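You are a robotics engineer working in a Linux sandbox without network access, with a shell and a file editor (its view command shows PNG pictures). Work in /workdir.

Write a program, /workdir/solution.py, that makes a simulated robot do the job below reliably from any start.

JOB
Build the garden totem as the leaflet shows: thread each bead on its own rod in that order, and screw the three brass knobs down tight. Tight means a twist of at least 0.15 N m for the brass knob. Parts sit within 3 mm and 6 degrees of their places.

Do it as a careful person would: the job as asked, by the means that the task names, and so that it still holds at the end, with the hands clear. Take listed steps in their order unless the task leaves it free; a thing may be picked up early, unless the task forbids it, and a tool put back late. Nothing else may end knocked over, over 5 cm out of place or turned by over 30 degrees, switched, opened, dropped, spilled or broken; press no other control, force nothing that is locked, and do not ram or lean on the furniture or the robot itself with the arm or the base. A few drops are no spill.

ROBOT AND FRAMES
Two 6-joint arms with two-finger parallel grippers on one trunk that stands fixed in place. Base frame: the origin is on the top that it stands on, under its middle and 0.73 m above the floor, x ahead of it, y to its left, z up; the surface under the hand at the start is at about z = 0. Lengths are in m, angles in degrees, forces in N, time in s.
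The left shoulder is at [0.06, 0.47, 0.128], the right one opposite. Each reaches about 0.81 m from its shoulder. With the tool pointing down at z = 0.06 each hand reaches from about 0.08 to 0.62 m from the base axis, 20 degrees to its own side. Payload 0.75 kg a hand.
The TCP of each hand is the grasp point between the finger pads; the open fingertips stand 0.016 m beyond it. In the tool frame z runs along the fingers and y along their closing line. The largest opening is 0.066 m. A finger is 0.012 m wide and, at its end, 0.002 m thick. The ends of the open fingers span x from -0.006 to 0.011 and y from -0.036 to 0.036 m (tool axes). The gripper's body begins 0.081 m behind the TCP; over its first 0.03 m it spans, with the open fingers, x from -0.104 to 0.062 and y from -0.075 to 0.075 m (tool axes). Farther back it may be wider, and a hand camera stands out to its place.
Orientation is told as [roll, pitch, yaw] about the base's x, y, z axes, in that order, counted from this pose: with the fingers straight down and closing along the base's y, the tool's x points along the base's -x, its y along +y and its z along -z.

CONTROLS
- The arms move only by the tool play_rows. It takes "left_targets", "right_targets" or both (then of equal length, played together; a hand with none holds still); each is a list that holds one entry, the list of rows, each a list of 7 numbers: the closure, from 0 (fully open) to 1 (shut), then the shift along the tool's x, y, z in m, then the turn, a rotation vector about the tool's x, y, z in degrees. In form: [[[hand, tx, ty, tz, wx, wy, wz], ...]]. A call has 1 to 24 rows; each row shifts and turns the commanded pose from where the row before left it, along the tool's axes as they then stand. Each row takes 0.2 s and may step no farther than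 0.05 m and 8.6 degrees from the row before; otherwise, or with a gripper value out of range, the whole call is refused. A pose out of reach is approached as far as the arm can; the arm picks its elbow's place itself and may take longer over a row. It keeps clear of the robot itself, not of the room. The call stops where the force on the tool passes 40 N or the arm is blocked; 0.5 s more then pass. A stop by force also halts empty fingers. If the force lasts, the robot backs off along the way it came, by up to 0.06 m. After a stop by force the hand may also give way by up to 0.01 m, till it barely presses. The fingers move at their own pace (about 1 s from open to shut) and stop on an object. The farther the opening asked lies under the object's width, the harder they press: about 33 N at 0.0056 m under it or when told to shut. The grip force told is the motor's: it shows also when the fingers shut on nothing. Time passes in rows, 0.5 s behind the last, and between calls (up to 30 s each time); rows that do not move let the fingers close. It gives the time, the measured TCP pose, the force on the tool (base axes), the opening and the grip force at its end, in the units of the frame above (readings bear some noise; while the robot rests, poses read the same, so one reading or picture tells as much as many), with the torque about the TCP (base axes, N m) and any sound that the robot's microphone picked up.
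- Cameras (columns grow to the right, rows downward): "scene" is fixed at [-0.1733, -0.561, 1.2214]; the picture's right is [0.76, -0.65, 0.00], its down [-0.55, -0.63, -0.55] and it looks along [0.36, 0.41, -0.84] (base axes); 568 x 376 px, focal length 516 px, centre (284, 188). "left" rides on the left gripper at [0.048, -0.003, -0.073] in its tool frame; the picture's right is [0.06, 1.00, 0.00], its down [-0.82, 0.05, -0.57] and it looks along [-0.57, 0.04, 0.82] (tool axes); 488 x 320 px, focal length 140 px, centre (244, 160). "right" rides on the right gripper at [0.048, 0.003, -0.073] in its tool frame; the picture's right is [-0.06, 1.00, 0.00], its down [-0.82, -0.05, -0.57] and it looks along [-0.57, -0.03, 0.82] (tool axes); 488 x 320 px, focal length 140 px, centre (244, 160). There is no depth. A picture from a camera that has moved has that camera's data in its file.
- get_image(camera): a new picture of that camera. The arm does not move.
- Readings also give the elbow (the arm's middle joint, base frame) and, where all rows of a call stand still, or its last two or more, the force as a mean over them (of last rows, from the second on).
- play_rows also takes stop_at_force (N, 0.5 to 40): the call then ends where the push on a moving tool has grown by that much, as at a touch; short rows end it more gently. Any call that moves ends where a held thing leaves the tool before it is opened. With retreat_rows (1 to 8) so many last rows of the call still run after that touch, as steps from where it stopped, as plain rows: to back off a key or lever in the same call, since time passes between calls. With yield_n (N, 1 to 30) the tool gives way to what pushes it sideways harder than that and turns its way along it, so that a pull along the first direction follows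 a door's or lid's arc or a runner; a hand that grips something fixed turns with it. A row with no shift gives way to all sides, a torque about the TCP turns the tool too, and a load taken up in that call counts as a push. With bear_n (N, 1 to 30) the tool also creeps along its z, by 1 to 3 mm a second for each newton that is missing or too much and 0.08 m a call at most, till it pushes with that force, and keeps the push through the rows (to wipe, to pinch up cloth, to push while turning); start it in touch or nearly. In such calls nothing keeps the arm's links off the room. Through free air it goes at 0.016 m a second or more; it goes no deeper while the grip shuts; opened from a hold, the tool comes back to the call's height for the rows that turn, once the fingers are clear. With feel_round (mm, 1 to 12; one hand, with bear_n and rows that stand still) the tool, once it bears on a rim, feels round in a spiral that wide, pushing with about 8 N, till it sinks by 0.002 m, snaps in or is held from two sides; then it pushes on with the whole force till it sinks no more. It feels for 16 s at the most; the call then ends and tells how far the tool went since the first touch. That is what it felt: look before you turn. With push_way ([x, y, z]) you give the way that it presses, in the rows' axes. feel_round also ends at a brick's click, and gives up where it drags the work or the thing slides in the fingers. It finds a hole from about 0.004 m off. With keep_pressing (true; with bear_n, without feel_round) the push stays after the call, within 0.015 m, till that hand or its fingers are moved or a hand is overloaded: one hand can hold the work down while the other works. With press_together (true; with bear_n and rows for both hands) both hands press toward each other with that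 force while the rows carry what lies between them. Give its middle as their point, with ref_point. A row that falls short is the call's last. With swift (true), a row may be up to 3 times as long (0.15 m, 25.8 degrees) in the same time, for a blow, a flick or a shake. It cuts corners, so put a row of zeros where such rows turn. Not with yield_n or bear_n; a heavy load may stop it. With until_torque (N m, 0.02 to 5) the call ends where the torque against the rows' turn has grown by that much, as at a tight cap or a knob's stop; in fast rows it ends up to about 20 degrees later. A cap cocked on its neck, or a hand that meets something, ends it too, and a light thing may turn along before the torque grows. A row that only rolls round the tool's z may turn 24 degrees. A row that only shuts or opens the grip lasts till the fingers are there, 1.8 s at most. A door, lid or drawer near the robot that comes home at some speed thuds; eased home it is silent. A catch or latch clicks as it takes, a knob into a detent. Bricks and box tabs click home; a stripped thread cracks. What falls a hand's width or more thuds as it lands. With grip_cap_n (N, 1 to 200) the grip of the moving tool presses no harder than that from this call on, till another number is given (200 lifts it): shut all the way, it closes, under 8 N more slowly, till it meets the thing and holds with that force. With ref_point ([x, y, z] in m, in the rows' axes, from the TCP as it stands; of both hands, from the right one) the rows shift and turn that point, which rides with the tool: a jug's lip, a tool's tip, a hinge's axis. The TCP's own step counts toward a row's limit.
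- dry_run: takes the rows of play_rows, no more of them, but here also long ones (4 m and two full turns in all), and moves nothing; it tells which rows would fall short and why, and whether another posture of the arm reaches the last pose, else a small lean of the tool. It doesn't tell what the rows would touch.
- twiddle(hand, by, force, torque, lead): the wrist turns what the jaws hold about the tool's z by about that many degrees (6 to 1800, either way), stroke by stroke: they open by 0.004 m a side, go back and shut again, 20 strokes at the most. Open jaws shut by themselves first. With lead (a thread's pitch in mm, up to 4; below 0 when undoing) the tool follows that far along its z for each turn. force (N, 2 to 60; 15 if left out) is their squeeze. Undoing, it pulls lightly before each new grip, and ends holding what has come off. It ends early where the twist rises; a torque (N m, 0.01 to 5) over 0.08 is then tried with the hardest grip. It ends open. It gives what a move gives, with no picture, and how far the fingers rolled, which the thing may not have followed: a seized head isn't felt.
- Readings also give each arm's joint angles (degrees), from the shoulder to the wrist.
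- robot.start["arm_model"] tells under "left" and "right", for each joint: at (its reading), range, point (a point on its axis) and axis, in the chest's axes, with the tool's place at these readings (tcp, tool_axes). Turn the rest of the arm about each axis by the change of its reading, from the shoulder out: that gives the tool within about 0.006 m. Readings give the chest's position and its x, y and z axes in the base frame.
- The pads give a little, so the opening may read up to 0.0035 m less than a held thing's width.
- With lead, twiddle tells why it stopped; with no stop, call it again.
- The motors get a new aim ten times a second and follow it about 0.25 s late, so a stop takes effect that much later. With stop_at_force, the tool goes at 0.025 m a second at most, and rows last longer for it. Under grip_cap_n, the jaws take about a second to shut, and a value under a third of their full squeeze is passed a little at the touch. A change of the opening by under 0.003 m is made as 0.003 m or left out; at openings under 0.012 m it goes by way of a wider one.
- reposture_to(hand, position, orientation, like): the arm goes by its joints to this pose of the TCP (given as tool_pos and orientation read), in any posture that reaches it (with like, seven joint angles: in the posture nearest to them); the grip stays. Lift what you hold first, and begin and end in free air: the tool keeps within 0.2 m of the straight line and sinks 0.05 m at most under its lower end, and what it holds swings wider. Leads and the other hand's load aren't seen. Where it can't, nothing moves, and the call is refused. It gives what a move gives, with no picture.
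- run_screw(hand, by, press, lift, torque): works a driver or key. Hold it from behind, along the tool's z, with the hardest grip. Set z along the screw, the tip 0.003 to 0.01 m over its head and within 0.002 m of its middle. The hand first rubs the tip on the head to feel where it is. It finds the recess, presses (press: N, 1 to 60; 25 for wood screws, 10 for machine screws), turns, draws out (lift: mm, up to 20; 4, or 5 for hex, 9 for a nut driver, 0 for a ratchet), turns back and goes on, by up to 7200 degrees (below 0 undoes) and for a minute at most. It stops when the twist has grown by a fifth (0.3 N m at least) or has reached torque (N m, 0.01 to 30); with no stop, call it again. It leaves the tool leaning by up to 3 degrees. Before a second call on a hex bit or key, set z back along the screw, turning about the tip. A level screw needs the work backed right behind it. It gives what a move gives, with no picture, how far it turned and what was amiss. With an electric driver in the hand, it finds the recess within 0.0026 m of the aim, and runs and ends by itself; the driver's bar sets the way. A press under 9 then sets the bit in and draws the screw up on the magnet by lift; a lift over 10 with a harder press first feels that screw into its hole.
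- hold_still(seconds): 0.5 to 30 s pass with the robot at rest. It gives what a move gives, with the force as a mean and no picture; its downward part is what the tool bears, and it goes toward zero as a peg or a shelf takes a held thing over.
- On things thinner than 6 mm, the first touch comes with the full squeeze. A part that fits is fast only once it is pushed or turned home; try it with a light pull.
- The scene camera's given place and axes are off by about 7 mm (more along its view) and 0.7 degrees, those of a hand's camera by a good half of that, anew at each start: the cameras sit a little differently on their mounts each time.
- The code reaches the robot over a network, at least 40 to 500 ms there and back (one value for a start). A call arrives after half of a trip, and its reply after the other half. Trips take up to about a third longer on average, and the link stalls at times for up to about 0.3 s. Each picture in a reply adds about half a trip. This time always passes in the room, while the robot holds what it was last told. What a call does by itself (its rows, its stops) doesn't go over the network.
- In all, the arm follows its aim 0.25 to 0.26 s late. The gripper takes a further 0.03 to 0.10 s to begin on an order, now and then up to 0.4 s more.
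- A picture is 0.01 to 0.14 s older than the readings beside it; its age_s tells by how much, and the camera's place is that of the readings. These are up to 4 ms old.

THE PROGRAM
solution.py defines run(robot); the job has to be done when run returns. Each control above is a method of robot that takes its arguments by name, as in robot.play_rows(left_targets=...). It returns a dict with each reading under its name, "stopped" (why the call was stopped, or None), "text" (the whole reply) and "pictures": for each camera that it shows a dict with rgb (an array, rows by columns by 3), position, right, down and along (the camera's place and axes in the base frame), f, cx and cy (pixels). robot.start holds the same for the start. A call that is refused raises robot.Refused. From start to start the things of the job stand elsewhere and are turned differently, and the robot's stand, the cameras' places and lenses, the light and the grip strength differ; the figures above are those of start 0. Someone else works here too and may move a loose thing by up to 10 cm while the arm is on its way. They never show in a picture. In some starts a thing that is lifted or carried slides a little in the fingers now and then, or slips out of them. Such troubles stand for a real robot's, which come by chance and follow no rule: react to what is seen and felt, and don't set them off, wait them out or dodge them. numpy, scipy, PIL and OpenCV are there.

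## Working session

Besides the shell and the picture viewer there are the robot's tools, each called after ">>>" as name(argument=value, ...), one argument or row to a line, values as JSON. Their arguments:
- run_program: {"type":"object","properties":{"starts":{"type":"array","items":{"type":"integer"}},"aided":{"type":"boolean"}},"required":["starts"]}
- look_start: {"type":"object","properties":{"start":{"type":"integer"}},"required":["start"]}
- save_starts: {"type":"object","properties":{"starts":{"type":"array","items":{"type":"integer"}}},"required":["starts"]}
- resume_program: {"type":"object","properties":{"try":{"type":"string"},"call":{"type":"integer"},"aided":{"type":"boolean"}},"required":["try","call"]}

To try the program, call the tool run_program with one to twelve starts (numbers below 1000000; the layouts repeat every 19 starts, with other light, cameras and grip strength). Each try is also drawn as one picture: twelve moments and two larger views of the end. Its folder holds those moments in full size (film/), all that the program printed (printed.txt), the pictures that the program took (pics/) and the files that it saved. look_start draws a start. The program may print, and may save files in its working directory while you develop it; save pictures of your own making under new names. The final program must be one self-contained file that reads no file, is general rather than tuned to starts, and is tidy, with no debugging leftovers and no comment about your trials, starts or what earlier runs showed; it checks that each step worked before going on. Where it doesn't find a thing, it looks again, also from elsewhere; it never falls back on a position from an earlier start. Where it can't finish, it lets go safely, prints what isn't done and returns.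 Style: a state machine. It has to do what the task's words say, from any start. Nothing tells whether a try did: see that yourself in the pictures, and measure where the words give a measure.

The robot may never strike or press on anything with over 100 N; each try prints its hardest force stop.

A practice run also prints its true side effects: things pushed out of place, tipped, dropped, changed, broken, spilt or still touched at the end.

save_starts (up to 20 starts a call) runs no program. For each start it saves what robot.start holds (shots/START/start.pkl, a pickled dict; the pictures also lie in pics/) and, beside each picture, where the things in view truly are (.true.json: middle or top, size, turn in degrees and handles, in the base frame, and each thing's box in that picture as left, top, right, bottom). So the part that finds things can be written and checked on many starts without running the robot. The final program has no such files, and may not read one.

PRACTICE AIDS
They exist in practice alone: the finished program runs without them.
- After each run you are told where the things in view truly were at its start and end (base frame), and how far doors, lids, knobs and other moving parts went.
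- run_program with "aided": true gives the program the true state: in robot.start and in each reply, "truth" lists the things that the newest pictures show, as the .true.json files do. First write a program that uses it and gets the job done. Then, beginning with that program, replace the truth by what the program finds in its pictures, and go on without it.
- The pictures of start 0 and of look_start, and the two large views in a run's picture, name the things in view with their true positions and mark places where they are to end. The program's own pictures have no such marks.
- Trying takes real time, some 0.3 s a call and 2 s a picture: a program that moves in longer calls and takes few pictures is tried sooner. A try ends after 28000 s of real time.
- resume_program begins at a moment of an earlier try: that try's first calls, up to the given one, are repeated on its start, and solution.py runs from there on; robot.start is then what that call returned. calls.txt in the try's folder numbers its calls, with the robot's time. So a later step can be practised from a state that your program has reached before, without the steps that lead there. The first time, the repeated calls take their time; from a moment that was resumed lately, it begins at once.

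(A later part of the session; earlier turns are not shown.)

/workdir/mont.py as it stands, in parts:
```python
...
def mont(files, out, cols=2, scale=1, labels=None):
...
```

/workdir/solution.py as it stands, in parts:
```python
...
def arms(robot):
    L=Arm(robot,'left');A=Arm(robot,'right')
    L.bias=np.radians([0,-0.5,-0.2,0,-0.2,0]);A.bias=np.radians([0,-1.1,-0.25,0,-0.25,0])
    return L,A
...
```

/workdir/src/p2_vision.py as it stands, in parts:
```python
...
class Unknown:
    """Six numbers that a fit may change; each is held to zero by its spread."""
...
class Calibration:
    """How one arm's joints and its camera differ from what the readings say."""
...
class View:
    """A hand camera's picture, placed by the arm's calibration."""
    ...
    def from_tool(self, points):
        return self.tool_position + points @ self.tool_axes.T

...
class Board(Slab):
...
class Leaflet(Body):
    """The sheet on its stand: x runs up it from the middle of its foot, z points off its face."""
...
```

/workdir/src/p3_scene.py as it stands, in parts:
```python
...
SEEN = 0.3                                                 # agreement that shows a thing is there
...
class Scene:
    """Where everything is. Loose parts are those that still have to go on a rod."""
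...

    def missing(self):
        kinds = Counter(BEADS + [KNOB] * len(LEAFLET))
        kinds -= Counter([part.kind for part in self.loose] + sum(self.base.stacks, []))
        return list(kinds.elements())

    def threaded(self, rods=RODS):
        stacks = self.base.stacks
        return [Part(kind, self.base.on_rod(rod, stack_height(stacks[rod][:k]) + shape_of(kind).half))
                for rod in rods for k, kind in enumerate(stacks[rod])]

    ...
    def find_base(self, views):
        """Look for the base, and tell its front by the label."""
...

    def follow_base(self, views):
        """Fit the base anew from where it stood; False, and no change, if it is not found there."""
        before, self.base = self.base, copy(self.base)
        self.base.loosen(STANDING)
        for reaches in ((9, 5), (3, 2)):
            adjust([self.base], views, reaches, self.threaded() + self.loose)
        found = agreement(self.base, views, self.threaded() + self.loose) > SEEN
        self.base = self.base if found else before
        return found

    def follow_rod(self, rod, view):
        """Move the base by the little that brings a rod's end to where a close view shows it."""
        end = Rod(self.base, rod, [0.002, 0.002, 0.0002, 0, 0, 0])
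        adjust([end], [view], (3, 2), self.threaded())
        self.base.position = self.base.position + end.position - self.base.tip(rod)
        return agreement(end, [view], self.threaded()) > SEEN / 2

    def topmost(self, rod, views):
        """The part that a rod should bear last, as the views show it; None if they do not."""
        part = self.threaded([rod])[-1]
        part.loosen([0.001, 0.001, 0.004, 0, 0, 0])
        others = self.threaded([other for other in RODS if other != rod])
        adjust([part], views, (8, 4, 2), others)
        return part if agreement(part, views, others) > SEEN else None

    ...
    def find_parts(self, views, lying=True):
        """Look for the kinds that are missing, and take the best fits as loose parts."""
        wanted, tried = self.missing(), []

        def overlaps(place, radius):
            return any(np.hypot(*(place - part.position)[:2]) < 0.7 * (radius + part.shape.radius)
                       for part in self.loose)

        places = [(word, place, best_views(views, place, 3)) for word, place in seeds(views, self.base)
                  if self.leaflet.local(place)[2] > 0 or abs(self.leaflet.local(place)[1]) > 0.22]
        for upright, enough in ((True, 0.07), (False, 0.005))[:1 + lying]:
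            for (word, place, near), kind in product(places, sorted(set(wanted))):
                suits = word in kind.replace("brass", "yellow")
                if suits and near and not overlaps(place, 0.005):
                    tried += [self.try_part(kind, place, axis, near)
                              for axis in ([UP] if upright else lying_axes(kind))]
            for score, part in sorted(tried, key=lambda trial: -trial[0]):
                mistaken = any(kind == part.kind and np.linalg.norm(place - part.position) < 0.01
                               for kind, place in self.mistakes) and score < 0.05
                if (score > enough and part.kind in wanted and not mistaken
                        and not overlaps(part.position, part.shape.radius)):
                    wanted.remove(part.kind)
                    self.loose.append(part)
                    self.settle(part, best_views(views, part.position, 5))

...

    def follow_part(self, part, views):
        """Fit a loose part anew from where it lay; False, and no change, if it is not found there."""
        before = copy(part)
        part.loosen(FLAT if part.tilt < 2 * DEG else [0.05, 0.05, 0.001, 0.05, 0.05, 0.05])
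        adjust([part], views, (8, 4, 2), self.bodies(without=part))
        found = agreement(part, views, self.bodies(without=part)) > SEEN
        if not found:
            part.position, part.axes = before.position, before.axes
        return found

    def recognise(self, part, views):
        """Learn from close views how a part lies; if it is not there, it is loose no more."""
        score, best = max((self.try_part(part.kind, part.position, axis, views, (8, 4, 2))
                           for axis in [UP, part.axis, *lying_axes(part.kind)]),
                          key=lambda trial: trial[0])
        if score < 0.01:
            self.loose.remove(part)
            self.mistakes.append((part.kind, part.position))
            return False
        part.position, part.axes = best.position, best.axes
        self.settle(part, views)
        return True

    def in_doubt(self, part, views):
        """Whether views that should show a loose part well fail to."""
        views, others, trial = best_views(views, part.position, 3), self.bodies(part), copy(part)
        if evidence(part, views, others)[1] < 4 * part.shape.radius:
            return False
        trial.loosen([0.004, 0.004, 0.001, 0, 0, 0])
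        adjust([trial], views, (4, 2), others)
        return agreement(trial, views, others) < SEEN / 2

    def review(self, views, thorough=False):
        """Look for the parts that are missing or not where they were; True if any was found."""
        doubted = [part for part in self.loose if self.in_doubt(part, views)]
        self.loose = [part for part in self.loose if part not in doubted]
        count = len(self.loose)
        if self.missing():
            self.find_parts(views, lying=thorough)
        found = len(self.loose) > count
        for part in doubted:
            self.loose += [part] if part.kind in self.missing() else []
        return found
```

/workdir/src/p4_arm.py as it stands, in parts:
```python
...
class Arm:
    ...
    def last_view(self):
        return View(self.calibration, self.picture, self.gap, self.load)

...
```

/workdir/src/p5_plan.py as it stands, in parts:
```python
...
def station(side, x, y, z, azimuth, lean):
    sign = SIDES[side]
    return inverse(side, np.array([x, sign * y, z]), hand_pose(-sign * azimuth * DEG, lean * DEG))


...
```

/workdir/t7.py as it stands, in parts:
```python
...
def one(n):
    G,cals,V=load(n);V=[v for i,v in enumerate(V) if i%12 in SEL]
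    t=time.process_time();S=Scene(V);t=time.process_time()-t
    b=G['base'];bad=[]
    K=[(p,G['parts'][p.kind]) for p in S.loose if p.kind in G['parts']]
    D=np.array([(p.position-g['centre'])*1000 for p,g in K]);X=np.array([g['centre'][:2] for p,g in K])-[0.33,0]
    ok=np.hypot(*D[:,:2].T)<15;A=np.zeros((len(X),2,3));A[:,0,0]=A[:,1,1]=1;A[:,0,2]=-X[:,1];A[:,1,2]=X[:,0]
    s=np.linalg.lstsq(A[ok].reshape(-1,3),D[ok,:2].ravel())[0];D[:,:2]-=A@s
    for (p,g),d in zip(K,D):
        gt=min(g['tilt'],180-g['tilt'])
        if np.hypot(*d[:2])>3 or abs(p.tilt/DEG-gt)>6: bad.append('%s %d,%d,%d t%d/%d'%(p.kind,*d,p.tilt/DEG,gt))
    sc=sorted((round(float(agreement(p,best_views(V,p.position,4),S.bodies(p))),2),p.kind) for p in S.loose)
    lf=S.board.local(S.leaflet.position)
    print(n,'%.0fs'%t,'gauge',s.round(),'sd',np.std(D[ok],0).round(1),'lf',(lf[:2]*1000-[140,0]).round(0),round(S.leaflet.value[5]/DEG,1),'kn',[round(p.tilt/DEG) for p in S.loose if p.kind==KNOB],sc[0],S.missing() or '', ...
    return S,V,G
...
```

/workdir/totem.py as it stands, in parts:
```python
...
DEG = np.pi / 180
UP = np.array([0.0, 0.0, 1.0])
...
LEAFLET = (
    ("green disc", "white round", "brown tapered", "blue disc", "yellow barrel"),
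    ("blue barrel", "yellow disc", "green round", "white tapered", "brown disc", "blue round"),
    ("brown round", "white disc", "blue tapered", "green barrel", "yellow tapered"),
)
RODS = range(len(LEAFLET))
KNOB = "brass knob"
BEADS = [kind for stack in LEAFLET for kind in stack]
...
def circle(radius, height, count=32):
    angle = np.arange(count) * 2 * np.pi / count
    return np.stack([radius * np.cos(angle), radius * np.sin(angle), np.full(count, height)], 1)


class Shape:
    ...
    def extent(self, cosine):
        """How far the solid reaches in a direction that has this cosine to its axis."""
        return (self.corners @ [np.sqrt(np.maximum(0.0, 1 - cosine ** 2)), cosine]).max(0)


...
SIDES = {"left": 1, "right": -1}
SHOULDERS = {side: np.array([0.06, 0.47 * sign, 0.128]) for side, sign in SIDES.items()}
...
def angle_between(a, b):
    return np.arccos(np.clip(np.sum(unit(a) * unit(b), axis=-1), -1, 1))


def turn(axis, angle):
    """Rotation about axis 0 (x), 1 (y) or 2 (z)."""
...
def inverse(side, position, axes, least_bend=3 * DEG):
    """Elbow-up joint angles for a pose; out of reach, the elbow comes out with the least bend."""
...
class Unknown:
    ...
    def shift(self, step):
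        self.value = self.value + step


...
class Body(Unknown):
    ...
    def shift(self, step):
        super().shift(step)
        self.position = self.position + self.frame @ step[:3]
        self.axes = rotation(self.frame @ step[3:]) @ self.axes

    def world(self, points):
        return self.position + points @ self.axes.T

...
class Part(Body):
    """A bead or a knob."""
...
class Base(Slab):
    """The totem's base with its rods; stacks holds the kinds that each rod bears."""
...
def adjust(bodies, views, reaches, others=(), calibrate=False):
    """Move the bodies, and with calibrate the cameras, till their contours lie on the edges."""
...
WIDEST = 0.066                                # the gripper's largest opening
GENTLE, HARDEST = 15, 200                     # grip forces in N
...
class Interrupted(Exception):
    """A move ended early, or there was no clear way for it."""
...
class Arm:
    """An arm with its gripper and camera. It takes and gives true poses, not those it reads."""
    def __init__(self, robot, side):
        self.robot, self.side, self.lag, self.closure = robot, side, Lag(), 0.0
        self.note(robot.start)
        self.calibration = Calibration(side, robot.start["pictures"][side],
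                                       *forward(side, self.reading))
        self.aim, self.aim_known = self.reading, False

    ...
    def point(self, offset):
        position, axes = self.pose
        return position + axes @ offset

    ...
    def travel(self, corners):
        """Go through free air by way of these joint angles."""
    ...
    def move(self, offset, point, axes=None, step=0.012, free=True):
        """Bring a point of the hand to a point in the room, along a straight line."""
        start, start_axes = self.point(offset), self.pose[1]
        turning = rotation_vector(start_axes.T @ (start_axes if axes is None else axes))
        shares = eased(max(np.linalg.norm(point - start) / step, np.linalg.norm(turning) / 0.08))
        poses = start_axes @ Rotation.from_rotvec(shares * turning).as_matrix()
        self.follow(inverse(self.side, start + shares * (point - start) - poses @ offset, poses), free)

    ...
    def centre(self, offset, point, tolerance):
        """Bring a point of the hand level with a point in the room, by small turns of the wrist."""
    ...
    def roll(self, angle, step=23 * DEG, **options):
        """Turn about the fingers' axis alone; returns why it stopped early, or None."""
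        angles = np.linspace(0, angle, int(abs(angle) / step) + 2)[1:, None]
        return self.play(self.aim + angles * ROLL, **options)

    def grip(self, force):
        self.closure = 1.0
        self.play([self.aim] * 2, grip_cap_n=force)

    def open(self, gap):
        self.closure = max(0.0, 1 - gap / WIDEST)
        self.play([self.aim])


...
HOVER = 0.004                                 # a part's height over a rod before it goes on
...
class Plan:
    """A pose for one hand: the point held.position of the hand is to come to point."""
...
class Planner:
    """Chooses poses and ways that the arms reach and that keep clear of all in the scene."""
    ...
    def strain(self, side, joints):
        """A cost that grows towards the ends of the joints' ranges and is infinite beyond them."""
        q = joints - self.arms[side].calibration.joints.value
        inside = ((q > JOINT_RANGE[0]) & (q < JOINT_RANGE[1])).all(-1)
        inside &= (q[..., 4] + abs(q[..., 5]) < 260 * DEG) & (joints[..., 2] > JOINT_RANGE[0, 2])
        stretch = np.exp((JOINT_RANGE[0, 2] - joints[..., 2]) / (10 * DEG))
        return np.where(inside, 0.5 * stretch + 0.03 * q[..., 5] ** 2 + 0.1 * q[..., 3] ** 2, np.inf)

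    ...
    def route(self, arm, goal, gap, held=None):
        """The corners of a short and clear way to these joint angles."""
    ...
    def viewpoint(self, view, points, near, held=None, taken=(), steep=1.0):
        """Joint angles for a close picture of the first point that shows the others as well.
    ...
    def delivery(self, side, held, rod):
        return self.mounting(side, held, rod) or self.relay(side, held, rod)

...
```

```bash
cd /workdir && python - <<'EOF'
def sub(f,a,b,n=1):
    s=open(f).read()
    assert s.count(a)==1,(f,a,s.count(a))
    open(f,'w').write(s.replace(a,b))
f='/workdir/src/p3_scene.py'
sub(f,'''    def missing(self):
        kinds = Counter(BEADS + [KNOB] * len(LEAFLET))
        kinds -= Counter([part.kind for part in self.loose] + sum(self.base.stacks, []))
        return list(kinds.elements())
''','''    def missing(self, view):
        """The kinds that are neither loose nor on a rod, nor in the hand that took this view."""
        known = [part.kind for part in [*self.loose, view.load] if part] + sum(self.base.stacks, [])
        return list((Counter(BEADS + [KNOB] * len(LEAFLET)) - Counter(known)).elements())
''')
sub(f,'wanted, tried = self.missing(), []','wanted, tried = self.missing(views[-1]), []')
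sub(f,'        if self.missing():\n','        if self.missing(views[-1]):\n')
sub(f,'if part.kind in self.missing() else []','if part.kind in self.missing(views[-1]) else []')
sub(f,'others = self.threaded([other for other in RODS if other != rod])','others = [self.base, *self.threaded([other for other in RODS if other != rod])]')
EOF
cat > src/p6_job.py <<'EOF'


# ---------------------------------------------------------------------------------------------
# The job
# ---------------------------------------------------------------------------------------------

ATTEMPTS = 14                                 # at one place on a rod, before that rod is left
SLACKS = (0.0, 0.002, 0.004)
KNOB_GRIP = np.array([0, 0, 0.009])           # a knob's middle in the hand that turns it
KNOB_OPENING = 0.034
SEATING_TWIST, TIGHT_TWIST = 0.1, 0.2         # in N m as read, with the wrist's own friction


def fit_load(view):
    """The held part as a view shows it, placed in the tool's axes; None if it does not show."""
    load, fits = view.load, []
    for tilt in np.array([0, 20, -20, 45, -45, 90]) * DEG:
        part = Part(load.kind, view.from_tool(load.position), view.tool_axes @ turn(1, tilt) @ load.axis,
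                    [0.004, 0.0005, 0.004, 5 * DEG, 15 * DEG, 5 * DEG])
        part.held, part.frame = True, view.tool_axes
        adjust([part], [view], (12, 6, 3, 2))
        fits.append((agreement(part, [view]), part))
        if fits[0][0] > 1.5 * SEEN:
            break
    score, part = max(fits, key=lambda fit: fit[0])
    axis = part.axis @ view.tool_axes
    if load.kind == KNOB and angle_between(axis, load.axis) < 12 * DEG:
        axis = load.axis
    elif load.shape.symmetric and axis[2] > 0:
        axis = -axis
    position = (part.position - view.tool_position) @ view.tool_axes
    return Part(load.kind, position, axis) if score > SEEN / 2 else None


class Job:
    """The state machine. Each state does one step, checks it and returns the next state."""

    def __init__(self, robot):
        self.robot = robot
        self.arms = {side: Arm(robot, side) for side in SIDES}
        self.arm = self.arms["left"]          # the arm at work; the other one is parked
        self.scene = self.rod = self.part = self.plan = None
        self.attempts, self.shunned, self.tight = Counter(), [], set()
        self.tours = self.strokes = 0

    def run(self):
        state = self.survey
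        while state:
            try:
                state = state()
            except (Interrupted, self.robot.Refused) as reason:
                print(f"{state.__name__}: {reason}")
                state = self.recover if state != self.recover else self.choose

    # ---- helpers ----------------------------------------------------------------------------

    @property
    def base(self):
        return self.scene.base

    @property
    def planner(self):
        return Planner(self.scene, self.arms)

    def best_plan(self, task):
        """The plan for a task that gives up the least room."""
        plans = (task(Planner(self.scene, self.arms, slack)) for slack in SLACKS)
        return next(filter(None, plans), Plan(np.inf))

    def wanted(self, rod):
        return (*LEAFLET[rod], KNOB, KNOB)[len(self.base.stacks[rod])]

    def go(self, joints):
        self.arm.travel(self.planner.route(self.arm, joints))

    def use(self, side):
        if side != self.arm.side:
            self.go(station(self.arm.side, *PARKED))
            self.arm = self.arms[side]

    def look_at(self, points, near=None, **wishes):
        near = self.arm.joints if near is None else near
        self.go(self.planner.viewpoint(self.arm, np.array(points), near, **wishes))
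        return self.arm.look()

    def nearest_side(self, point):
        return min(SIDES, key=lambda side: np.linalg.norm(point - SHOULDERS[side]))

    def holds(self):
        load = self.arm.load
        return load and abs(self.arm.gap - 2 * load.shape.extent(load.axis[1])) < 0.006

    def check_load(self, view):
        load = self.holds() and fit_load(view)
        if not load:
            raise Interrupted("the part is not in the hand as it should be")
        self.arm.load = load

    def plan_delivery(self):
        arm = self.arm
        self.plan = self.best_plan(lambda planner: planner.delivery(arm.side, arm.load, self.rod))
        if not self.plan:
            raise Interrupted("there is no place for the part")

    def tour(self):
        """Views of the whole table by the arm at work, from a little elsewhere each time."""
        side, views = self.arm.side, []
        self.tours += 1
        change = np.r_[0.03 * turn(2, 2.4 * self.tours)[:2, 0], 0.01, 15 * np.sin(self.tours), 0]
        for pose in TOUR:
            joints = station(side, *pose + change)
            room = self.planner.room(side, joints[None], self.arm.gap, self.arm.load).min()
            if room > 0.01 and np.isfinite(self.planner.strain(side, joints)):
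                self.go(joints)
                views.append(self.arm.look())
        return views

    # ---- finding ----------------------------------------------------------------------------

    def survey(self):
        """Park both arms; then each takes its pictures of the table and is parked again."""
        views = []
        for side, arm in self.arms.items():
            position, axes = arm.pose
            raised = (position + 0.15 * (SHOULDERS[side] - position)) * [1, 1, 0] + 0.27 * UP
            arm.travel([inverse(side, raised, axes), station(side, *PARKED)])
        for side, arm in self.arms.items():
            for pose in TOUR:
                arm.travel([station(side, *pose)])
                views.append(arm.look())
            arm.travel([station(side, *PARKED)])
        self.scene = Scene(views)
        return self.choose

    def choose(self):
        """Take on the lowest open place of the totem, with the knobs last."""
        rods = [rod for rod in RODS if rod not in self.tight and self.attempts[rod] < ATTEMPTS]
        if self.arm.load and self.rod in rods:
            self.attempts[self.rod] += 1
            return self.inspect
        if self.arm.load or not rods:
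            return self.finish
        self.rod = min(rods, key=lambda rod: (self.wanted(rod) == KNOB,
                                              len(self.base.stacks[rod]) + self.attempts[rod] // 4))
        self.attempts[self.rod] += 1
        if KNOB in self.base.stacks[self.rod]:
            return self.regrip
        parts = [part for part in self.scene.loose if part.kind == self.wanted(self.rod)]
        if not parts:
            return self.search
        if len(parts) > 1:
            parts.sort(key=lambda part: self.planner.grasp(part, self.rod, self.shunned).cost)
        self.part = parts[0]
        plain = self.part.kind != KNOB and self.part.tilt < 2 * DEG and self.attempts[self.rod] == 1
        return self.approach if plain else self.examine

    def search(self):
        """Look all over the table for the part that is wanted and for the base."""
        views, kind = [], self.wanted(self.rod)
        for side in sorted(SIDES, key=lambda side: side != self.arm.side)[:1 if self.arm.load else 2]:
            self.use(side)
            views += self.tour()
            if not self.scene.follow_base(views):
                self.scene.find_base(views)
            self.scene.review(views, thorough=True)
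            if self.arm.load or any(part.kind == kind for part in self.scene.loose):
                return self.choose
        self.base.stacks[self.rod].append(kind)
        return self.verify

    def examine(self):
        """Look at the part closely from two sides, to learn how it lies."""
        self.use(self.nearest_side(self.part.position))
        self.arm.open(WIDEST)
        views = []
        for _ in range(2):
            views.append(self.look_at([self.part.position], taken=views, steep=0.3))
        if not self.scene.recognise(self.part, views):
            self.scene.review(views, thorough=True)
            return self.choose
        self.scene.review(views)
        return self.approach if self.part in self.scene.loose else self.choose

    # ---- taking -----------------------------------------------------------------------------

    def approach(self):
        """Go close to the part, and see that it and its neighbours still are where they were."""
        plan = self.best_plan(lambda planner: planner.grasp(self.part, self.rod, self.shunned))
        if not plan:
            return self.choose
        self.use(plan.side)
        self.go(plan.joints(plan.point + plan.way_out))
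        self.arm.open(plan.gap)
        view = self.arm.look()
        found = self.scene.follow_part(self.part, [view])
        if self.scene.review([view]) or not found:
            return self.choose
        if np.linalg.norm(self.part.position - plan.point) > 0.007:
            return self.choose
        self.plan, plan.point = plan, self.part.position
        return self.grasp

    def grasp(self):
        arm, plan, part = self.arm, self.plan, self.part
        self.shunned.append(plan)
        arm.move(plan.load.position, plan.point, plan.axes, step=0.008, free=False)
        arm.centre(plan.load.position, plan.point, 0.0007 if part.kind == KNOB else 0.0015)
        arm.grip(GENTLE)
        position, axes = arm.pose
        arm.load = Part(part.kind, (part.position - position) @ axes * [1, 0, 1],
                        part.axis @ axes * np.sign(part.axis @ axes @ plan.load.axis))
        if self.holds():
            self.scene.loose.remove(part)
        else:
            arm.open(plan.gap)
        arm.shift(plan.way_out, free=False)
        return self.inspect if arm.load else self.choose

    def inspect(self):
        """See how the part lies in the hand, and whether it can go on its rod like that."""
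        self.check_load(self.arm.look())
        self.plan_delivery()
        return self.aim if self.plan.on_rod else self.put_down

    def put_down(self):
        """Stand the part on a free place, from which it can be taken in a better way."""
        arm, plan = self.arm, self.plan
        self.go(plan.joints(plan.point + plan.way_out))
        view = arm.look()
        if self.scene.review([view]):
            return self.choose
        self.check_load(view)
        arm.move(arm.load.position, plan.point, plan.axes, step=0.006, free=False)
        self.scene.loose.append(Part(arm.load.kind, plan.point, plan.axes @ arm.load.axis))
        arm.open(plan.gap)
        arm.shift(plan.way_out, free=False)
        return self.choose

    # ---- threading --------------------------------------------------------------------------

    def above_rod(self):
        return self.plan.joints(self.base.tip(self.rod) + (0.016 + self.arm.load.shape.half) * UP)

    def aim(self):
        """From beside the rod, see in one picture where its tip and the held part are."""
        tip, top = self.base.tip(self.rod), self.base.top(self.rod)
        view = self.look_at([tip, (tip + top) / 2, top, *self.base.world(Base.POINTS[::16])],
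                            self.above_rod())
        self.check_load(view)
        if not (self.scene.follow_base([view]) and self.scene.follow_rod(self.rod, view)):
            return self.search
        if np.linalg.norm(self.base.tip(self.rod) - tip) > 0.01:
            return self.choose
        self.plan_delivery()
        return self.thread if self.plan.on_rod else self.put_down

    def thread(self):
        """Bring the part's hole over the rod's tip, and lower it on to the rod."""
        arm, plan, tip = self.arm, self.plan, self.base.tip(self.rod)
        mouth = arm.load.position - arm.load.shape.half * arm.load.axis
        self.go(self.above_rod())
        arm.move(mouth, tip + HOVER * UP, plan.axes, step=0.004)
        arm.centre(mouth, tip, 0.0007)
        if arm.load.kind == KNOB:
            arm.move(mouth, tip - 0.004 * UP, plan.axes, step=0.002, free=False)
            self.base.stacks[self.rod].append(KNOB)
            self.strokes = 0
            return self.screw
        arm.move(mouth, tip - 0.012 * UP, plan.axes, step=0.003, free=False)
        if arm.point(mouth)[2] > tip[2] - 0.006:
            raise Interrupted("the bead does not go on the rod")
        return self.release

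    def release(self):
        """Take the bead down the rod as far as the hand can go, and let it slide home."""
        arm, plan, load = self.arm, self.plan, self.arm.load
        self.base.stacks[self.rod].append(load.kind)
        arm.move(load.position, plan.point, plan.axes, step=0.008, free=False)
        arm.open(plan.gap)
        arm.move(load.position, self.base.tip(self.rod) + (0.012 + load.shape.half) * UP, free=False)
        return self.verify

    def verify(self):
        """See that the rod bears the part that was put on it last."""
        stack, views = self.base.stacks[self.rod], []
        while len(views) < 3:
            place = self.scene.threaded([self.rod])[-1]
            points = place.world(circle(place.shape.radius, 0, 6))
            views.append(self.look_at([place.position, *points], taken=views, steep=0.0))
            self.scene.follow_base(views[-1:])
            part = self.scene.topmost(self.rod, views[-1:])
            if part and stack[-1] == KNOB:
                return self.regrip
            if part and abs(part.value[2]) < 0.006:
                self.attempts[self.rod], self.shunned = 0, []
                return self.choose
        stack.pop()
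        self.scene.review(views, thorough=True)
        return self.choose

    # ---- screwing ---------------------------------------------------------------------------

    def roll_limit(self):
        return min(150 * DEG, WRIST_RANGE - 4 * DEG - self.arm.reading[4])

    def screw(self):
        """Turn the knob by one stroke of the wrist, or till it meets its seat."""
        arm = self.arm
        self.strokes += 1
        stopped = arm.roll(self.roll_limit() - arm.reading[5], until_torque=SEATING_TWIST)
        if stopped:
            return self.tighten
        arm.open(KNOB_OPENING)
        return self.regrip if self.strokes < 16 else self.choose

    def regrip(self):
        """Turn the open hand back, see where the knob has got to, and take it again."""
        arm = self.arm
        arm.roll(-self.roll_limit() - arm.reading[5])
        knob = self.scene.topmost(self.rod, [arm.look()])
        if not knob:
            raise Interrupted("the knob does not show on its rod")
        self.part = knob
        if np.linalg.norm(arm.point(KNOB_GRIP) - knob.position) > 0.002:
            arm.move(KNOB_GRIP, knob.position, step=0.002, free=False)
        arm.centre(KNOB_GRIP, knob.position, 0.0007)
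        arm.grip(GENTLE)
        return self.screw

    def tighten(self):
        """Twist the seated knob with the hardest grip, in short strokes, till it is tight."""
        arm = self.arm
        for _ in range(3):
            arm.grip(HARDEST)
            twists = []
            for _ in range(5):
                arm.roll(4 * DEG)
                twists.append(arm.twist)
            print("twists", twists, arm.gap)
            arm.open(KNOB_OPENING)
        self.tight.add(self.rod)
        arm.shift(0.03 * UP, free=False)
        return self.choose

    # ---- ending -----------------------------------------------------------------------------

    def recover(self):
        """After a move has gone wrong, get clear and take stock."""
        arm = self.arm
        if not self.holds():
            arm.open(min(arm.gap + 0.01, WIDEST))
        arm.shift(0.04 * UP, free=False)
        return self.choose

    def finish(self):
        self.go(station(self.arm.side, *PARKED))
        for rod in RODS:
            if rod not in self.tight:
                print(f"Not done: rod {rod + 1} still needs its {self.wanted(rod)}.")


def run(robot):
    Job(robot).run()
EOF
cat > src/dev.py <<'EOF'


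# ======================= development wrappers =======================
import pickle, time, traceback, copy as _copy
cv2.setNumThreads(1)
np.set_printoptions(precision=1, suppress=True, linewidth=200)
LOG = []
CUR = {"state": None, "job": None, "pics": 0, "calls": 0, "time": 0, "truth": None}
exec(open('/workdir/devopt.py').read()) if False else None
_note = Arm.note
def note(self, reply):
    CUR["calls"] += 1; CUR["time"] = reply["time"]
    heard = [l for l in reply["text"].split("\n") if "heard" in l]
    if heard or reply.get("stopped"): print("    !", CUR["time"], heard, str(reply.get("stopped"))[:110])
    return _note(self, reply)
Arm.note = note
def look(self):
    r = self.robot.get_image(camera=self.side)
    self.picture = r["pictures"][self.side]
    view = self.last_view(); self.reading = view.reading
    CUR["pics"] += 1; CUR["calls"] += 1; CUR["truth"] = r.get("truth")
    job = CUR["job"]
    LOG.append(dict(n=CUR["pics"], call=CUR["calls"], state=CUR["state"], side=self.side, gap=self.gap, truth=r.get("truth"), rod=job.rod,
                    picture={k: v for k, v in self.picture.items() if k != "rgb"},
                    blob=pickle.dumps(pack(job))))
    return view
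Arm.look = look
def pk(b):
    return None if b is None else (getattr(b, "kind", None), b.position, b.axes)
def pack(job):
    s = job.scene
    d = dict(load=pk(job.arm.load), part=pk(job.part), cal={k: (a.calibration.joints.value, a.calibration.mount.value, a.calibration.wood, a.calibration.camera_position, a.calibration.camera_axes) for k, a in job.arms.items()})
    if s: d.update(board=pk(s.board), leaflet=pk(s.leaflet), base=pk(s.base), stacks=s.base.stacks, loose=[pk(p) for p in s.loose])
    return d
def mm(v): return str((np.asarray(v) * 1000).round(1)).replace("  ", " ")
def wrap(cls, name, show):
    f = getattr(cls, name) if cls else globals()[name]
    def g(*a, **k):
        r = f(*a, **k)
        t = show(r, *a, **k)
        if t: print("    ", name, t)
        return r
    setattr(cls, name, g) if cls else globals().__setitem__(name, g)
_agreement = agreement
def agreement(*a, **k):
    CUR["agree"] = r = _agreement(*a, **k); return r
wrap(None, "fit_load", lambda r, v: "%.2f %s tilt %.0f (was %s %.0f) gap %.1f" % (CUR["agree"], r and mm(r.position), np.arctan2(r.axis[0], -r.axis[2]) / DEG if r else 0, mm(v.load.position), np.arctan2(v.load.axis[0], -v.load.axis[2]) / DEG, v.gap * 1000))
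wrap(Scene, "follow_base", lambda r, s, v: "%s %.2f %s %s" % (r, CUR["agree"], mm(s.base.value[:3]), s.base.value[3:] / DEG))
_frod = Scene.follow_rod
def frod(s, rod, view):
    p = s.base.position; r = _frod(s, rod, view); print("     follow_rod", r, "%.2f" % CUR["agree"], mm(s.base.position - p), "tip", mm(s.base.tip(rod))); return r
Scene.follow_rod = frod
wrap(Scene, "topmost", lambda r, s, rod, v: "%.2f %s" % (CUR["agree"], r and mm(r.value[:3])))
wrap(Scene, "follow_part", lambda r, s, p, v: "%s %.2f %s at %s" % (r, CUR["agree"], mm(p.value[:3]), mm(p.position)))
wrap(Scene, "recognise", lambda r, s, p, v: "%s %.2f %s tilt %.0f" % (r, _agreement(p, v), mm(p.position), p.tilt / DEG))
wrap(Scene, "in_doubt", lambda r, s, p, v: r and "%s %s %.2f" % (p.kind, mm(p.position), CUR["agree"]))
wrap(Scene, "review", lambda r, s, v, **k: r and "found; last %s %s" % (s.loose[-1].kind, mm(s.loose[-1].position)))
wrap(Arm, "centre", lambda r, a, o, p, t: mm(a.point(o) - p))
wrap(Arm, "move", lambda r, a, o, p, *x, **k: CUR["state"] in ("thread", "release", "regrip", "put_down", "grasp") and mm(a.point(o) - p))
wrap(Job, "best_plan", lambda r, j, t: "none" if not r else "%s cost %.1f lean %.0f slant %.0f rod %s at %s gap %.0f" % (r.side, r.cost, angle_between(r.axes[:, 2], -UP) / DEG, angle_between(r.load.axis, -UP) / DEG, r.on_rod, mm(r.point), r.gap * 1000))
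STOP = None
def run(robot):
    job = CUR["job"] = Job(robot)
    def state_wrap(name):
        f = getattr(Job, name)
        def g(self):
            CUR["state"] = name
            if name == "choose" and STOP and STOP(self): return None
            if name != "choose": print("%s t%.0f c%d p%d cpu%.0f" % (name, CUR["time"], CUR["calls"], CUR["pics"], time.process_time()), "" if self.rod is None else "rod %d %s #%d" % (self.rod, self.wanted(self.rod), self.attempts[self.rod]))
            return f(self)
        g.__name__ = name
        setattr(Job, name, g)
    for name in STATES: state_wrap(name)
    try:
        job.run()
        print("END t%.0f c%d p%d cpu%.0f" % (CUR["time"], CUR["calls"], CUR["pics"], time.process_time()), job.tight, [len(s) for s in job.base.stacks])
    except Exception:
        print(traceback.format_exc())
    finally:
        pickle.dump(LOG, open("log.pkl", "wb"))
STATES = "survey choose search examine approach grasp inspect put_down aim thread release verify screw regrip tighten recover finish shift_base".split()
STATES = [s for s in STATES if hasattr(Job, s)]
EOF
sed -i '/devopt/d' src/dev.py
cat > build.py <<'EOF'
import glob,sys
def source():
    return ''.join(open(f).read() for f in sorted(glob.glob('/workdir/src/p*.py')))
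if __name__=='__main__':
    s=source()
    open('/workdir/totem.py','w').write(s)
    if len(sys.argv)>1:
        open('/workdir/solution.py','w').write(s+(open('/workdir/src/dev.py').read()+'\n'.join(sys.argv[2:])+'\n' if sys.argv[1]=='dev' else ''))
    print(len(s.split('\n')),'lines')
EOF
python build.py dev 'STOP=lambda j: sum(map(len,j.base.stacks))>=3 or CUR["pics"]>50' && python -c "import solution" && sed -i 's/S.missing()/S.missing(V[0])/' t7.py && python t7.py 3
```

```text
1845 lines
3 18s gauge [ 1. -3. -7.] sd [0.2 0.2 0.4] lf [49.  7.] -2.6 kn [0, 113, 51] (0.34, 'green barrel')   
```

>>> run_program(
  starts=[3],
  aided=true,
)

```text
start 3: the program ran to its end; ended at 287 s after 119 calls; force stops 0; side effects: none; picture: runs/022_start3/film.png
truly, at the start (base frame, m): totem base middle [0.31, 0.015, 0.101], turned -90.0 degrees; disc bead middle [0.35, 0.349, 0.021], turned 90.0 degrees; round bead middle [0.222, -0.265, 0.026], turned 70.0 degrees; tapered bead middle [0.287, -0.238, 0.024], turned 175.0 degrees; disc bead middle [0.506, 0.302, 0.015], turned -99.0 degrees; barrel bead middle [0.187, 0.27, 0.015], turned 90.0 degrees; barrel bead middle [0.26, 0.267, 0.025], turned 90.0 degrees; disc bead middle [0.423, 0.027, 0.021], turned -132.0 degrees; round bead middle [0.26, -0.155, 0.026], turned 90.0 degrees; tapered bead middle [0.259, 0.333, 0.024], turned 46.0 degrees; disc bead middle [0.426, -0.275, 0.021], turned 57.0 degrees; round bead middle [0.34, -0.361, 0.026], turned 179.0 degrees; round bead middle [0.35, 0.267, 0.026], turned 90.0 degrees; disc bead middle [0.412, 0.256, 0.021], turned 0.0 degrees; tapered bead middle [0.395, -0.382, 0.014], turned 2.0 degrees; barrel bead middle [0.341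, -0.165, 0.025], turned -146.0 degrees
truly, at the end (base frame, m): totem base middle [0.31, 0.015, 0.101], turned -90.0 degrees; disc bead middle [0.31, 0.095, 0.051], turned 90.0 degrees; round bead middle [0.222, -0.265, 0.026], turned 70.0 degrees; tapered bead middle [0.287, -0.238, 0.024], turned 175.0 degrees; disc bead middle [0.506, 0.302, 0.015], turned -99.0 degrees; barrel bead middle [0.187, 0.27, 0.015], turned 90.0 degrees; barrel bead middle [0.31, 0.015, 0.055], turned 168.0 degrees; disc bead middle [0.423, 0.027, 0.021], turned -132.0 degrees; round bead middle [0.26, -0.155, 0.026], turned 90.0 degrees; tapered bead middle [0.259, 0.333, 0.024], turned 46.0 degrees; disc bead middle [0.426, -0.275, 0.021], turned 57.0 degrees; round bead middle [0.34, -0.361, 0.026], turned 179.0 degrees; round bead middle [0.311, -0.065, 0.056], turned 38.0 degrees; disc bead middle [0.412, 0.256, 0.021], turned 0.0 degrees; barrel bead middle [0.341, -0.165, 0.025], turned -146.0 degrees; tapered bead middle [0.44, 0.185, 0.024], turned 90.0 degrees
t 1.6 lean 3 slant 3 rod True at [310.6 11. 118. ] gap 39
thread t173 c76 p27 cpu24 rod 1 blue barrel #1
     move [-0.7 -0.7 -0.2]
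     centre [-0.3 0.1 7.5]
     move [-0. -0.2 0.5]
release t184 c80 p27 cpu24 rod 1 blue barrel #1
     move [ 0.1 0.6 -2.2]
     move [-1.3 -1. -0.1]
verify t194 c83 p27 cpu24 rod 1 yellow disc #1
     follow_base True 0.69 [ 1.1 -0.5 -0.9] [ 0.6  0.2 -0.4]
     topmost 0.38 [-0.  0.5 3.2]
approach t198 c85 p28 cpu25 rod 2 brown round #1
     best_plan left cost 3.6 lean 28 slant 28 rod False at [351.8 263.  26.6] gap 53
     follow_part True 0.55 [ 0.6 0.9 -1.1] at [352.4 263.8 25.5]
grasp t206 c88 p29 cpu26 rod 2 brown round #1
     move [0.3 0.7 0.9]
     centre [0.3 0.7 0.9]
     move [-0.2 -1.5 0.9]
inspect t216 c91 p29 cpu26 rod 2 brown round #1
     fit_load 0.17 [3.6 0.4 5.7] tilt -47 (was [ 3.2 -0.  6.8] -28) gap 33.8
     best_plan left cost 6.3 lean 27 slant 47 rod False at [ 420. -100.  28.8] gap 45
put_down t216 c92 p30 cpu26 rod 2 brown round #1
     fit_load 0.16 [2.9 0.1 4.7] tilt -27 (was [3.6 0.4 5.7] -47) gap 33.8
     move [ 0.9 -0.3 1.9]
     move [ 0.5 -0.1 1.2]
examine t231 c97 p31 cpu26 rod 2 brown round #2
     recognise True 0.63 [ 419.4 -100.3  25.7] tilt 0
approach t247 c104 p33 cpu27 rod 2 brown round #2
     best_plan right cost 0.9 lean 0 slant 0 rod False at [ 419.4 -100.3  25.7] gap 53
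     follow_part True 0.76 [ 0.6 0.4 -0.2] at [420.1 -99.9 25.5]
grasp t252 c107 p34 cpu28 rod 2 brown round #2
     move [ 1.3 -0.3 -1.4]
     centre [ 1.3 -0.3 -1.4]
     move [ 1.  1. -0.4]
inspect t261 c110 p34 cpu28 rod 2 brown round #2
     fit_load 0.46 [ 1.7 -0.2 2.8] tilt 4 (was [2.9 0. 2.3] 1) gap 33.8
     best_plan right cost 0.7 lean 5 slant 4 rod True at [310.7 -70.2 93.5] gap 44
aim t261 c111 p35 cpu28 rod 2 brown round #2
     fit_load 0.46 [ 3.2 -0.1 1.8] tilt 1 (was [ 1.7 -0.2 2.8] 4) gap 33.8
     follow_base True 0.68 [-0.4 1.3 1.2] [-0.6 -0.9  0.3]
     follow_rod True 0.39 [-0.3 -0.1 -0. ] tip [309.3 -68.3 168. ]
     best_plan right cost 0.7 lean 1 slant 1 rod True at [309.5 -68.5 95.4] gap 44
thread t264 c113 p36 cpu28 rod 2 brown round #2
     move [-0.  0.7 -0.1]
     centre [-0.  0.7 3.9]
     move [0.1 0.2 0.3]
release t273 c116 p36 cpu28 rod 2 brown round #2
     move [ 1.1 0.8 -2. ]
     move [-0.  1.9 -2.2]
verify t283 c119 p36 cpu28 rod 2 white disc #2
     follow_base True 0.67 [1. 0. 0.1] [ 0.4  1.9 -0. ]
     topmost 0.69 [-1.2 0.1 1.1]
END t287 c121 p37 cpu28 set() [1, 1, 1]
```

```bash
cd /workdir && head -62 runs/022_start3/printed.txt | cut -c1-150; ls runs/022_start3/pics | head -12; tail -5 runs/022_start3/calls.txt | cut -c1-200
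```

```text
survey t0 c2 p0 cpu1 
approach t92 c50 p20 cpu22 rod 0 green disc #1
     best_plan left cost 1.0 lean 0 slant 0 rod False at [352.3 345.3 21.3] gap 66
     follow_part True 0.82 [-0.1 0.1 0.4] at [352.3 345.4 21.7]
grasp t118 c53 p21 cpu23 rod 0 green disc #1
     move [-0.5 0.1 -1.4]
     centre [-0.5 0.1 -1.4]
     move [-1.6 0.1 -1.3]
inspect t127 c56 p21 cpu23 rod 0 green disc #1
     fit_load 0.54 [1.2 0.2 7.7] tilt 2 (was [2.3 0. 7.8] 0) gap 50.8
     best_plan left cost 0.7 lean 2 slant 2 rod True at [310.6 91.3 89.2] gap 61
aim t127 c57 p22 cpu23 rod 0 green disc #1
     fit_load 0.59 [1.9 0. 7. ] tilt 0 (was [1.2 0.2 7.7] 2) gap 50.8
     follow_base True 0.79 [-0.4 0.5 0.3] [-0.1  0.1 -0. ]
     follow_rod True 0.37 [ 0.1 0. -0. ] tip [310.3 92. 161.7]
     best_plan left cost 0.6 lean 0 slant 0 rod True at [310.3 91.9 89.4] gap 61
thread t132 c59 p23 cpu23 rod 0 green disc #1
     move [-0.4 0.4 0.4]
     centre [-0.4 0.4 4.4]
     move [ 0.4 -0.3 -1.1]
release t139 c62 p23 cpu23 rod 0 green disc #1
     move [ 0.1 0.3 -0.9]
     move [-1.3 -0.1 -3. ]
verify t148 c65 p23 cpu23 rod 0 white round #1
     follow_base True 0.78 [ 1.4 -0.2 0.9] [-0.2  1.   0.1]
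     topmost 0.78 [-1.1 0.3 2. ]
approach t152 c67 p24 cpu23 rod 1 blue barrel #1
     best_plan left cost 1.5 lean 0 slant 0 rod False at [261.8 263.6 25.1] gap 48
     follow_part True 0.34 [-0.1 1.  0.1] at [261.6 264.6 25.2]
grasp t160 c70 p25 cpu24 rod 1 blue barrel #1
     move [-0.8 -0.9 -0. ]
     centre [-0.8 -0.9 -0. ]
     move [-0.3 -0.4 -0.4]
inspect t169 c73 p25 cpu24 rod 1 blue barrel #1
     fit_load 0.19 [3.4 0. 3. ] tilt -2 (was [2.9 0. 5.1] 0) gap 29.2
     best_plan left cost 1.6 lean 2 slant 2 rod True at [312.6 12.1 118.9] gap 39
aim t169 c74 p26 cpu24 rod 1 blue barrel #1
     fit_load 0.45 [1.5 0.1 4.4] tilt 3 (was [3.4 0. 3. ] -2) gap 29.2
     follow_base True 0.71 [-1.1 -0.1 -1. ] [ 0.1 -0.4 -0.1]
     follow_rod True 0.30 [-0.3 -0.8 0. ] tip [311.3 11.2 189.8]
     best_plan left cost 1.6 lean 3 slant 3 rod True at [310.6 11. 118. ] gap 39
thread t173 c76 p27 cpu24 rod 1 blue barrel #1
     move [-0.7 -0.7 -0.2]
     centre [-0.3 0.1 7.5]
     move [-0. -0.2 0.5]
release t184 c80 p27 cpu24 rod 1 blue barrel #1
     move [ 0.1 0.6 -2.2]
     move [-1.3 -1. -0.1]
verify t194 c83 p27 cpu24 rod 1 yellow disc #1
     follow_base True 0.69 [ 1.1 -0.5 -0.9] [ 0.6  0.2 -0.4]
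     topmost 0.38 [-0.  0.5 3.2]
approach t198 c85 p28 cpu25 rod 2 brown round #1
     best_plan left cost 3.6 lean 28 slant 28 rod False at [351.8 263.  26.6] gap 53
     follow_part True 0.55 [ 0.6 0.9 -1.1] at [352.4 263.8 25.5]
grasp t206 c88 p29 cpu26 rod 2 brown round #1
     move [0.3 0.7 0.9]
     centre [0.3 0.7 0.9]
     move [-0.2 -1.5 0.9]
inspect t216 c91 p29 cpu26 rod 2 brown round #1
     fit_load 0.17 [3.6 0.4 5.7] tilt -47 (was [ 3.2 -0.  6.8] -28) gap 33.8
     best_plan left cost 6.3 lean 27 slant 47 rod False at [ 420. -100.  28.8] gap 45
put_down t216 c92 p30 cpu26 rod 2 brown round #1
000_left.json
000_left.png
000_right.json
000_right.png
000_scene.json
000_scene.png
008_left.json
008_left.png
011_left.json
011_left.png
013_left.json
013_left.png
115 277.4 s play_rows
116 278.5 s play_rows
117 282.6 s play_rows
118 286.8 s play_rows
119 287.1 s get_image
```

View /workdir/runs/022_start3/film.png

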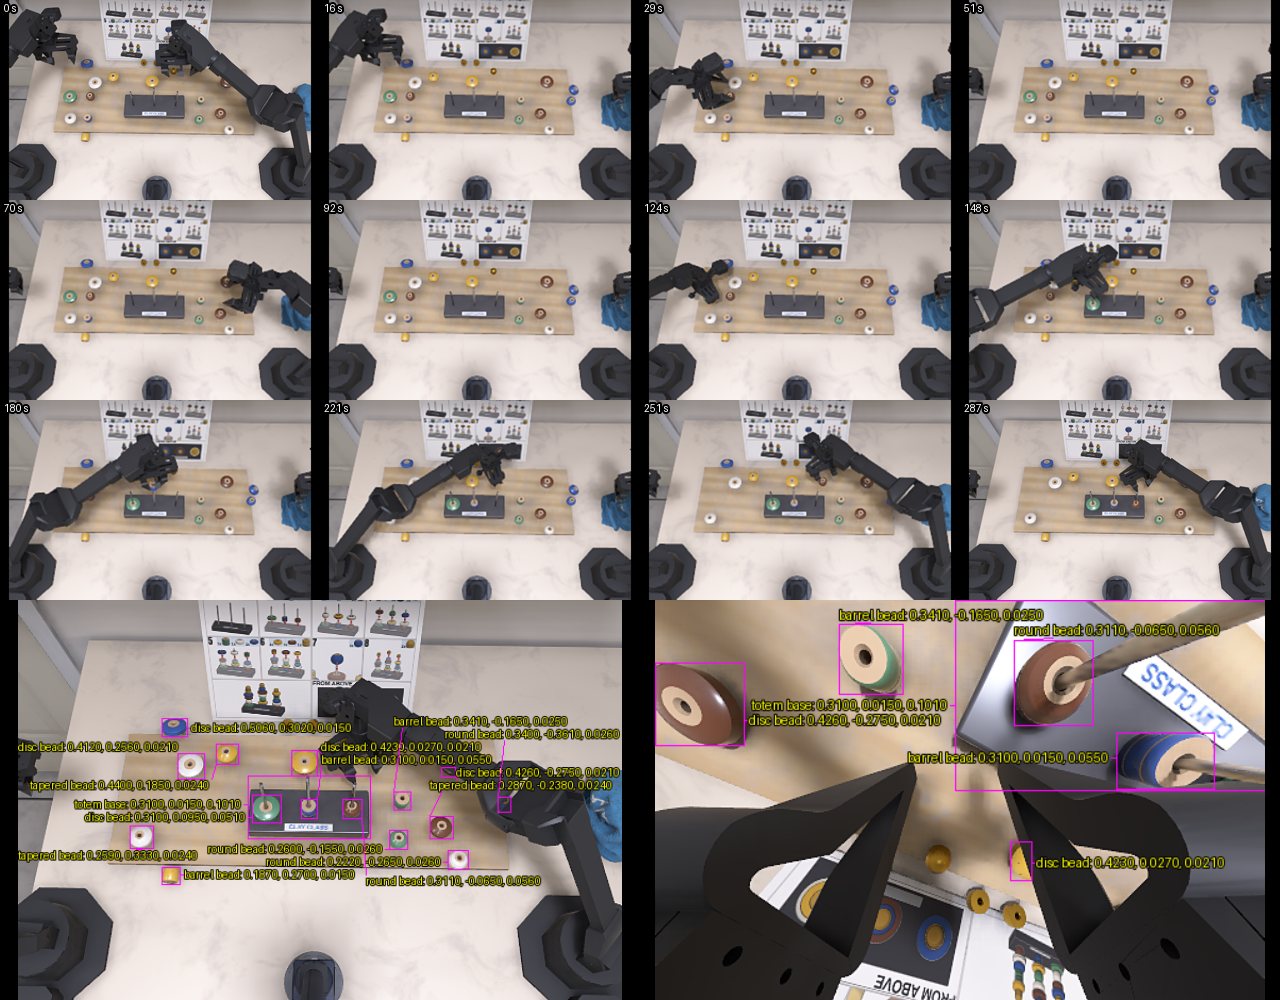

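```bash
cd /workdir && cat > rp.py <<'EOF'
from dev import *
import glob,json
from PIL import Image
class Run:
    def __init__(s,name):
        s.dir=glob.glob(f'/workdir/runs/{name}*')[0];s.log=pickle.load(open(s.dir+'/log.pkl','rb'))
        s.files=[f for f in sorted(glob.glob(s.dir+'/pics/*.png'),key=lambda f:int(os.path.basename(f).split('_')[0])) if not os.path.basename(f).startswith('000')]
        s.files=s.files[-len(s.log):]
    def get(s,n,cal=None):
        e=s.log[n-1];d=pickle.loads(e['blob']);c=Calibration.__new__(Calibration);c.side=e['side']
        j,m,c.wood,c.camera_position,c.camera_axes=(pickle.loads(s.log[cal-1]['blob']) if cal else d)['cal'][c.side]
        c.joints=Unknown(np.array([0.9,0.6,0.7,2.3,1.5,2.3])*DEG);c.mount=Unknown([0.004]*3+[0.4*DEG]*3);c.joints.value=j;c.mount.value=m
        def P(t):
            if t is None: return None
            p=Part(t[0],t[1]);p.axes=t[2];return p
        pic=dict(e['picture'],rgb=np.array(Image.open(s.files[n-1]).convert('RGB')))
        v=View(c,pic,e['gap'],P(d['load']));v.entry=e;S=None
        if 'base' in d:
            S=Scene.__new__(Scene);S.board=Board(*d['board'][1:]);S.leaflet=Leaflet(*d['leaflet'][1:]);S.base=Base(*d['base'][1:],STANDING)
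            S.base.stacks=d['stacks'];S.loose=[P(t) for t in d['loose']];S.mistakes=[]
            S.part=min(S.loose,key=lambda p:np.linalg.norm(p.position-d['part'][1]),default=None) if d['part'] else None
        return v,S
    def where(s,*states): return [e['n'] for e in s.log if e['state'] in states]
def room(load,v):
    p=Part(load.kind,v.from_tool(load.position),v.tool_axes@load.axis);p.held=True;p.frame=v.tool_axes;return p
EOF
cat > u1.py <<'EOF'
from rp import *
R=Run('022');ims=[];L=[]
for n in R.where('inspect','aim','put_down'):
    v,S=R.get(n);l=fit_load(v);p=room(l,v)
    ims.append(draw(v,[p],v.from_tool(np.array([0,0,0.004])),60,3.3));L.append('%d %.2f'%(n,agreement(p,[v])))
mont(ims,'v/m.png',4,1,L)
EOF
python u1.py
```

```text
(no output)
```

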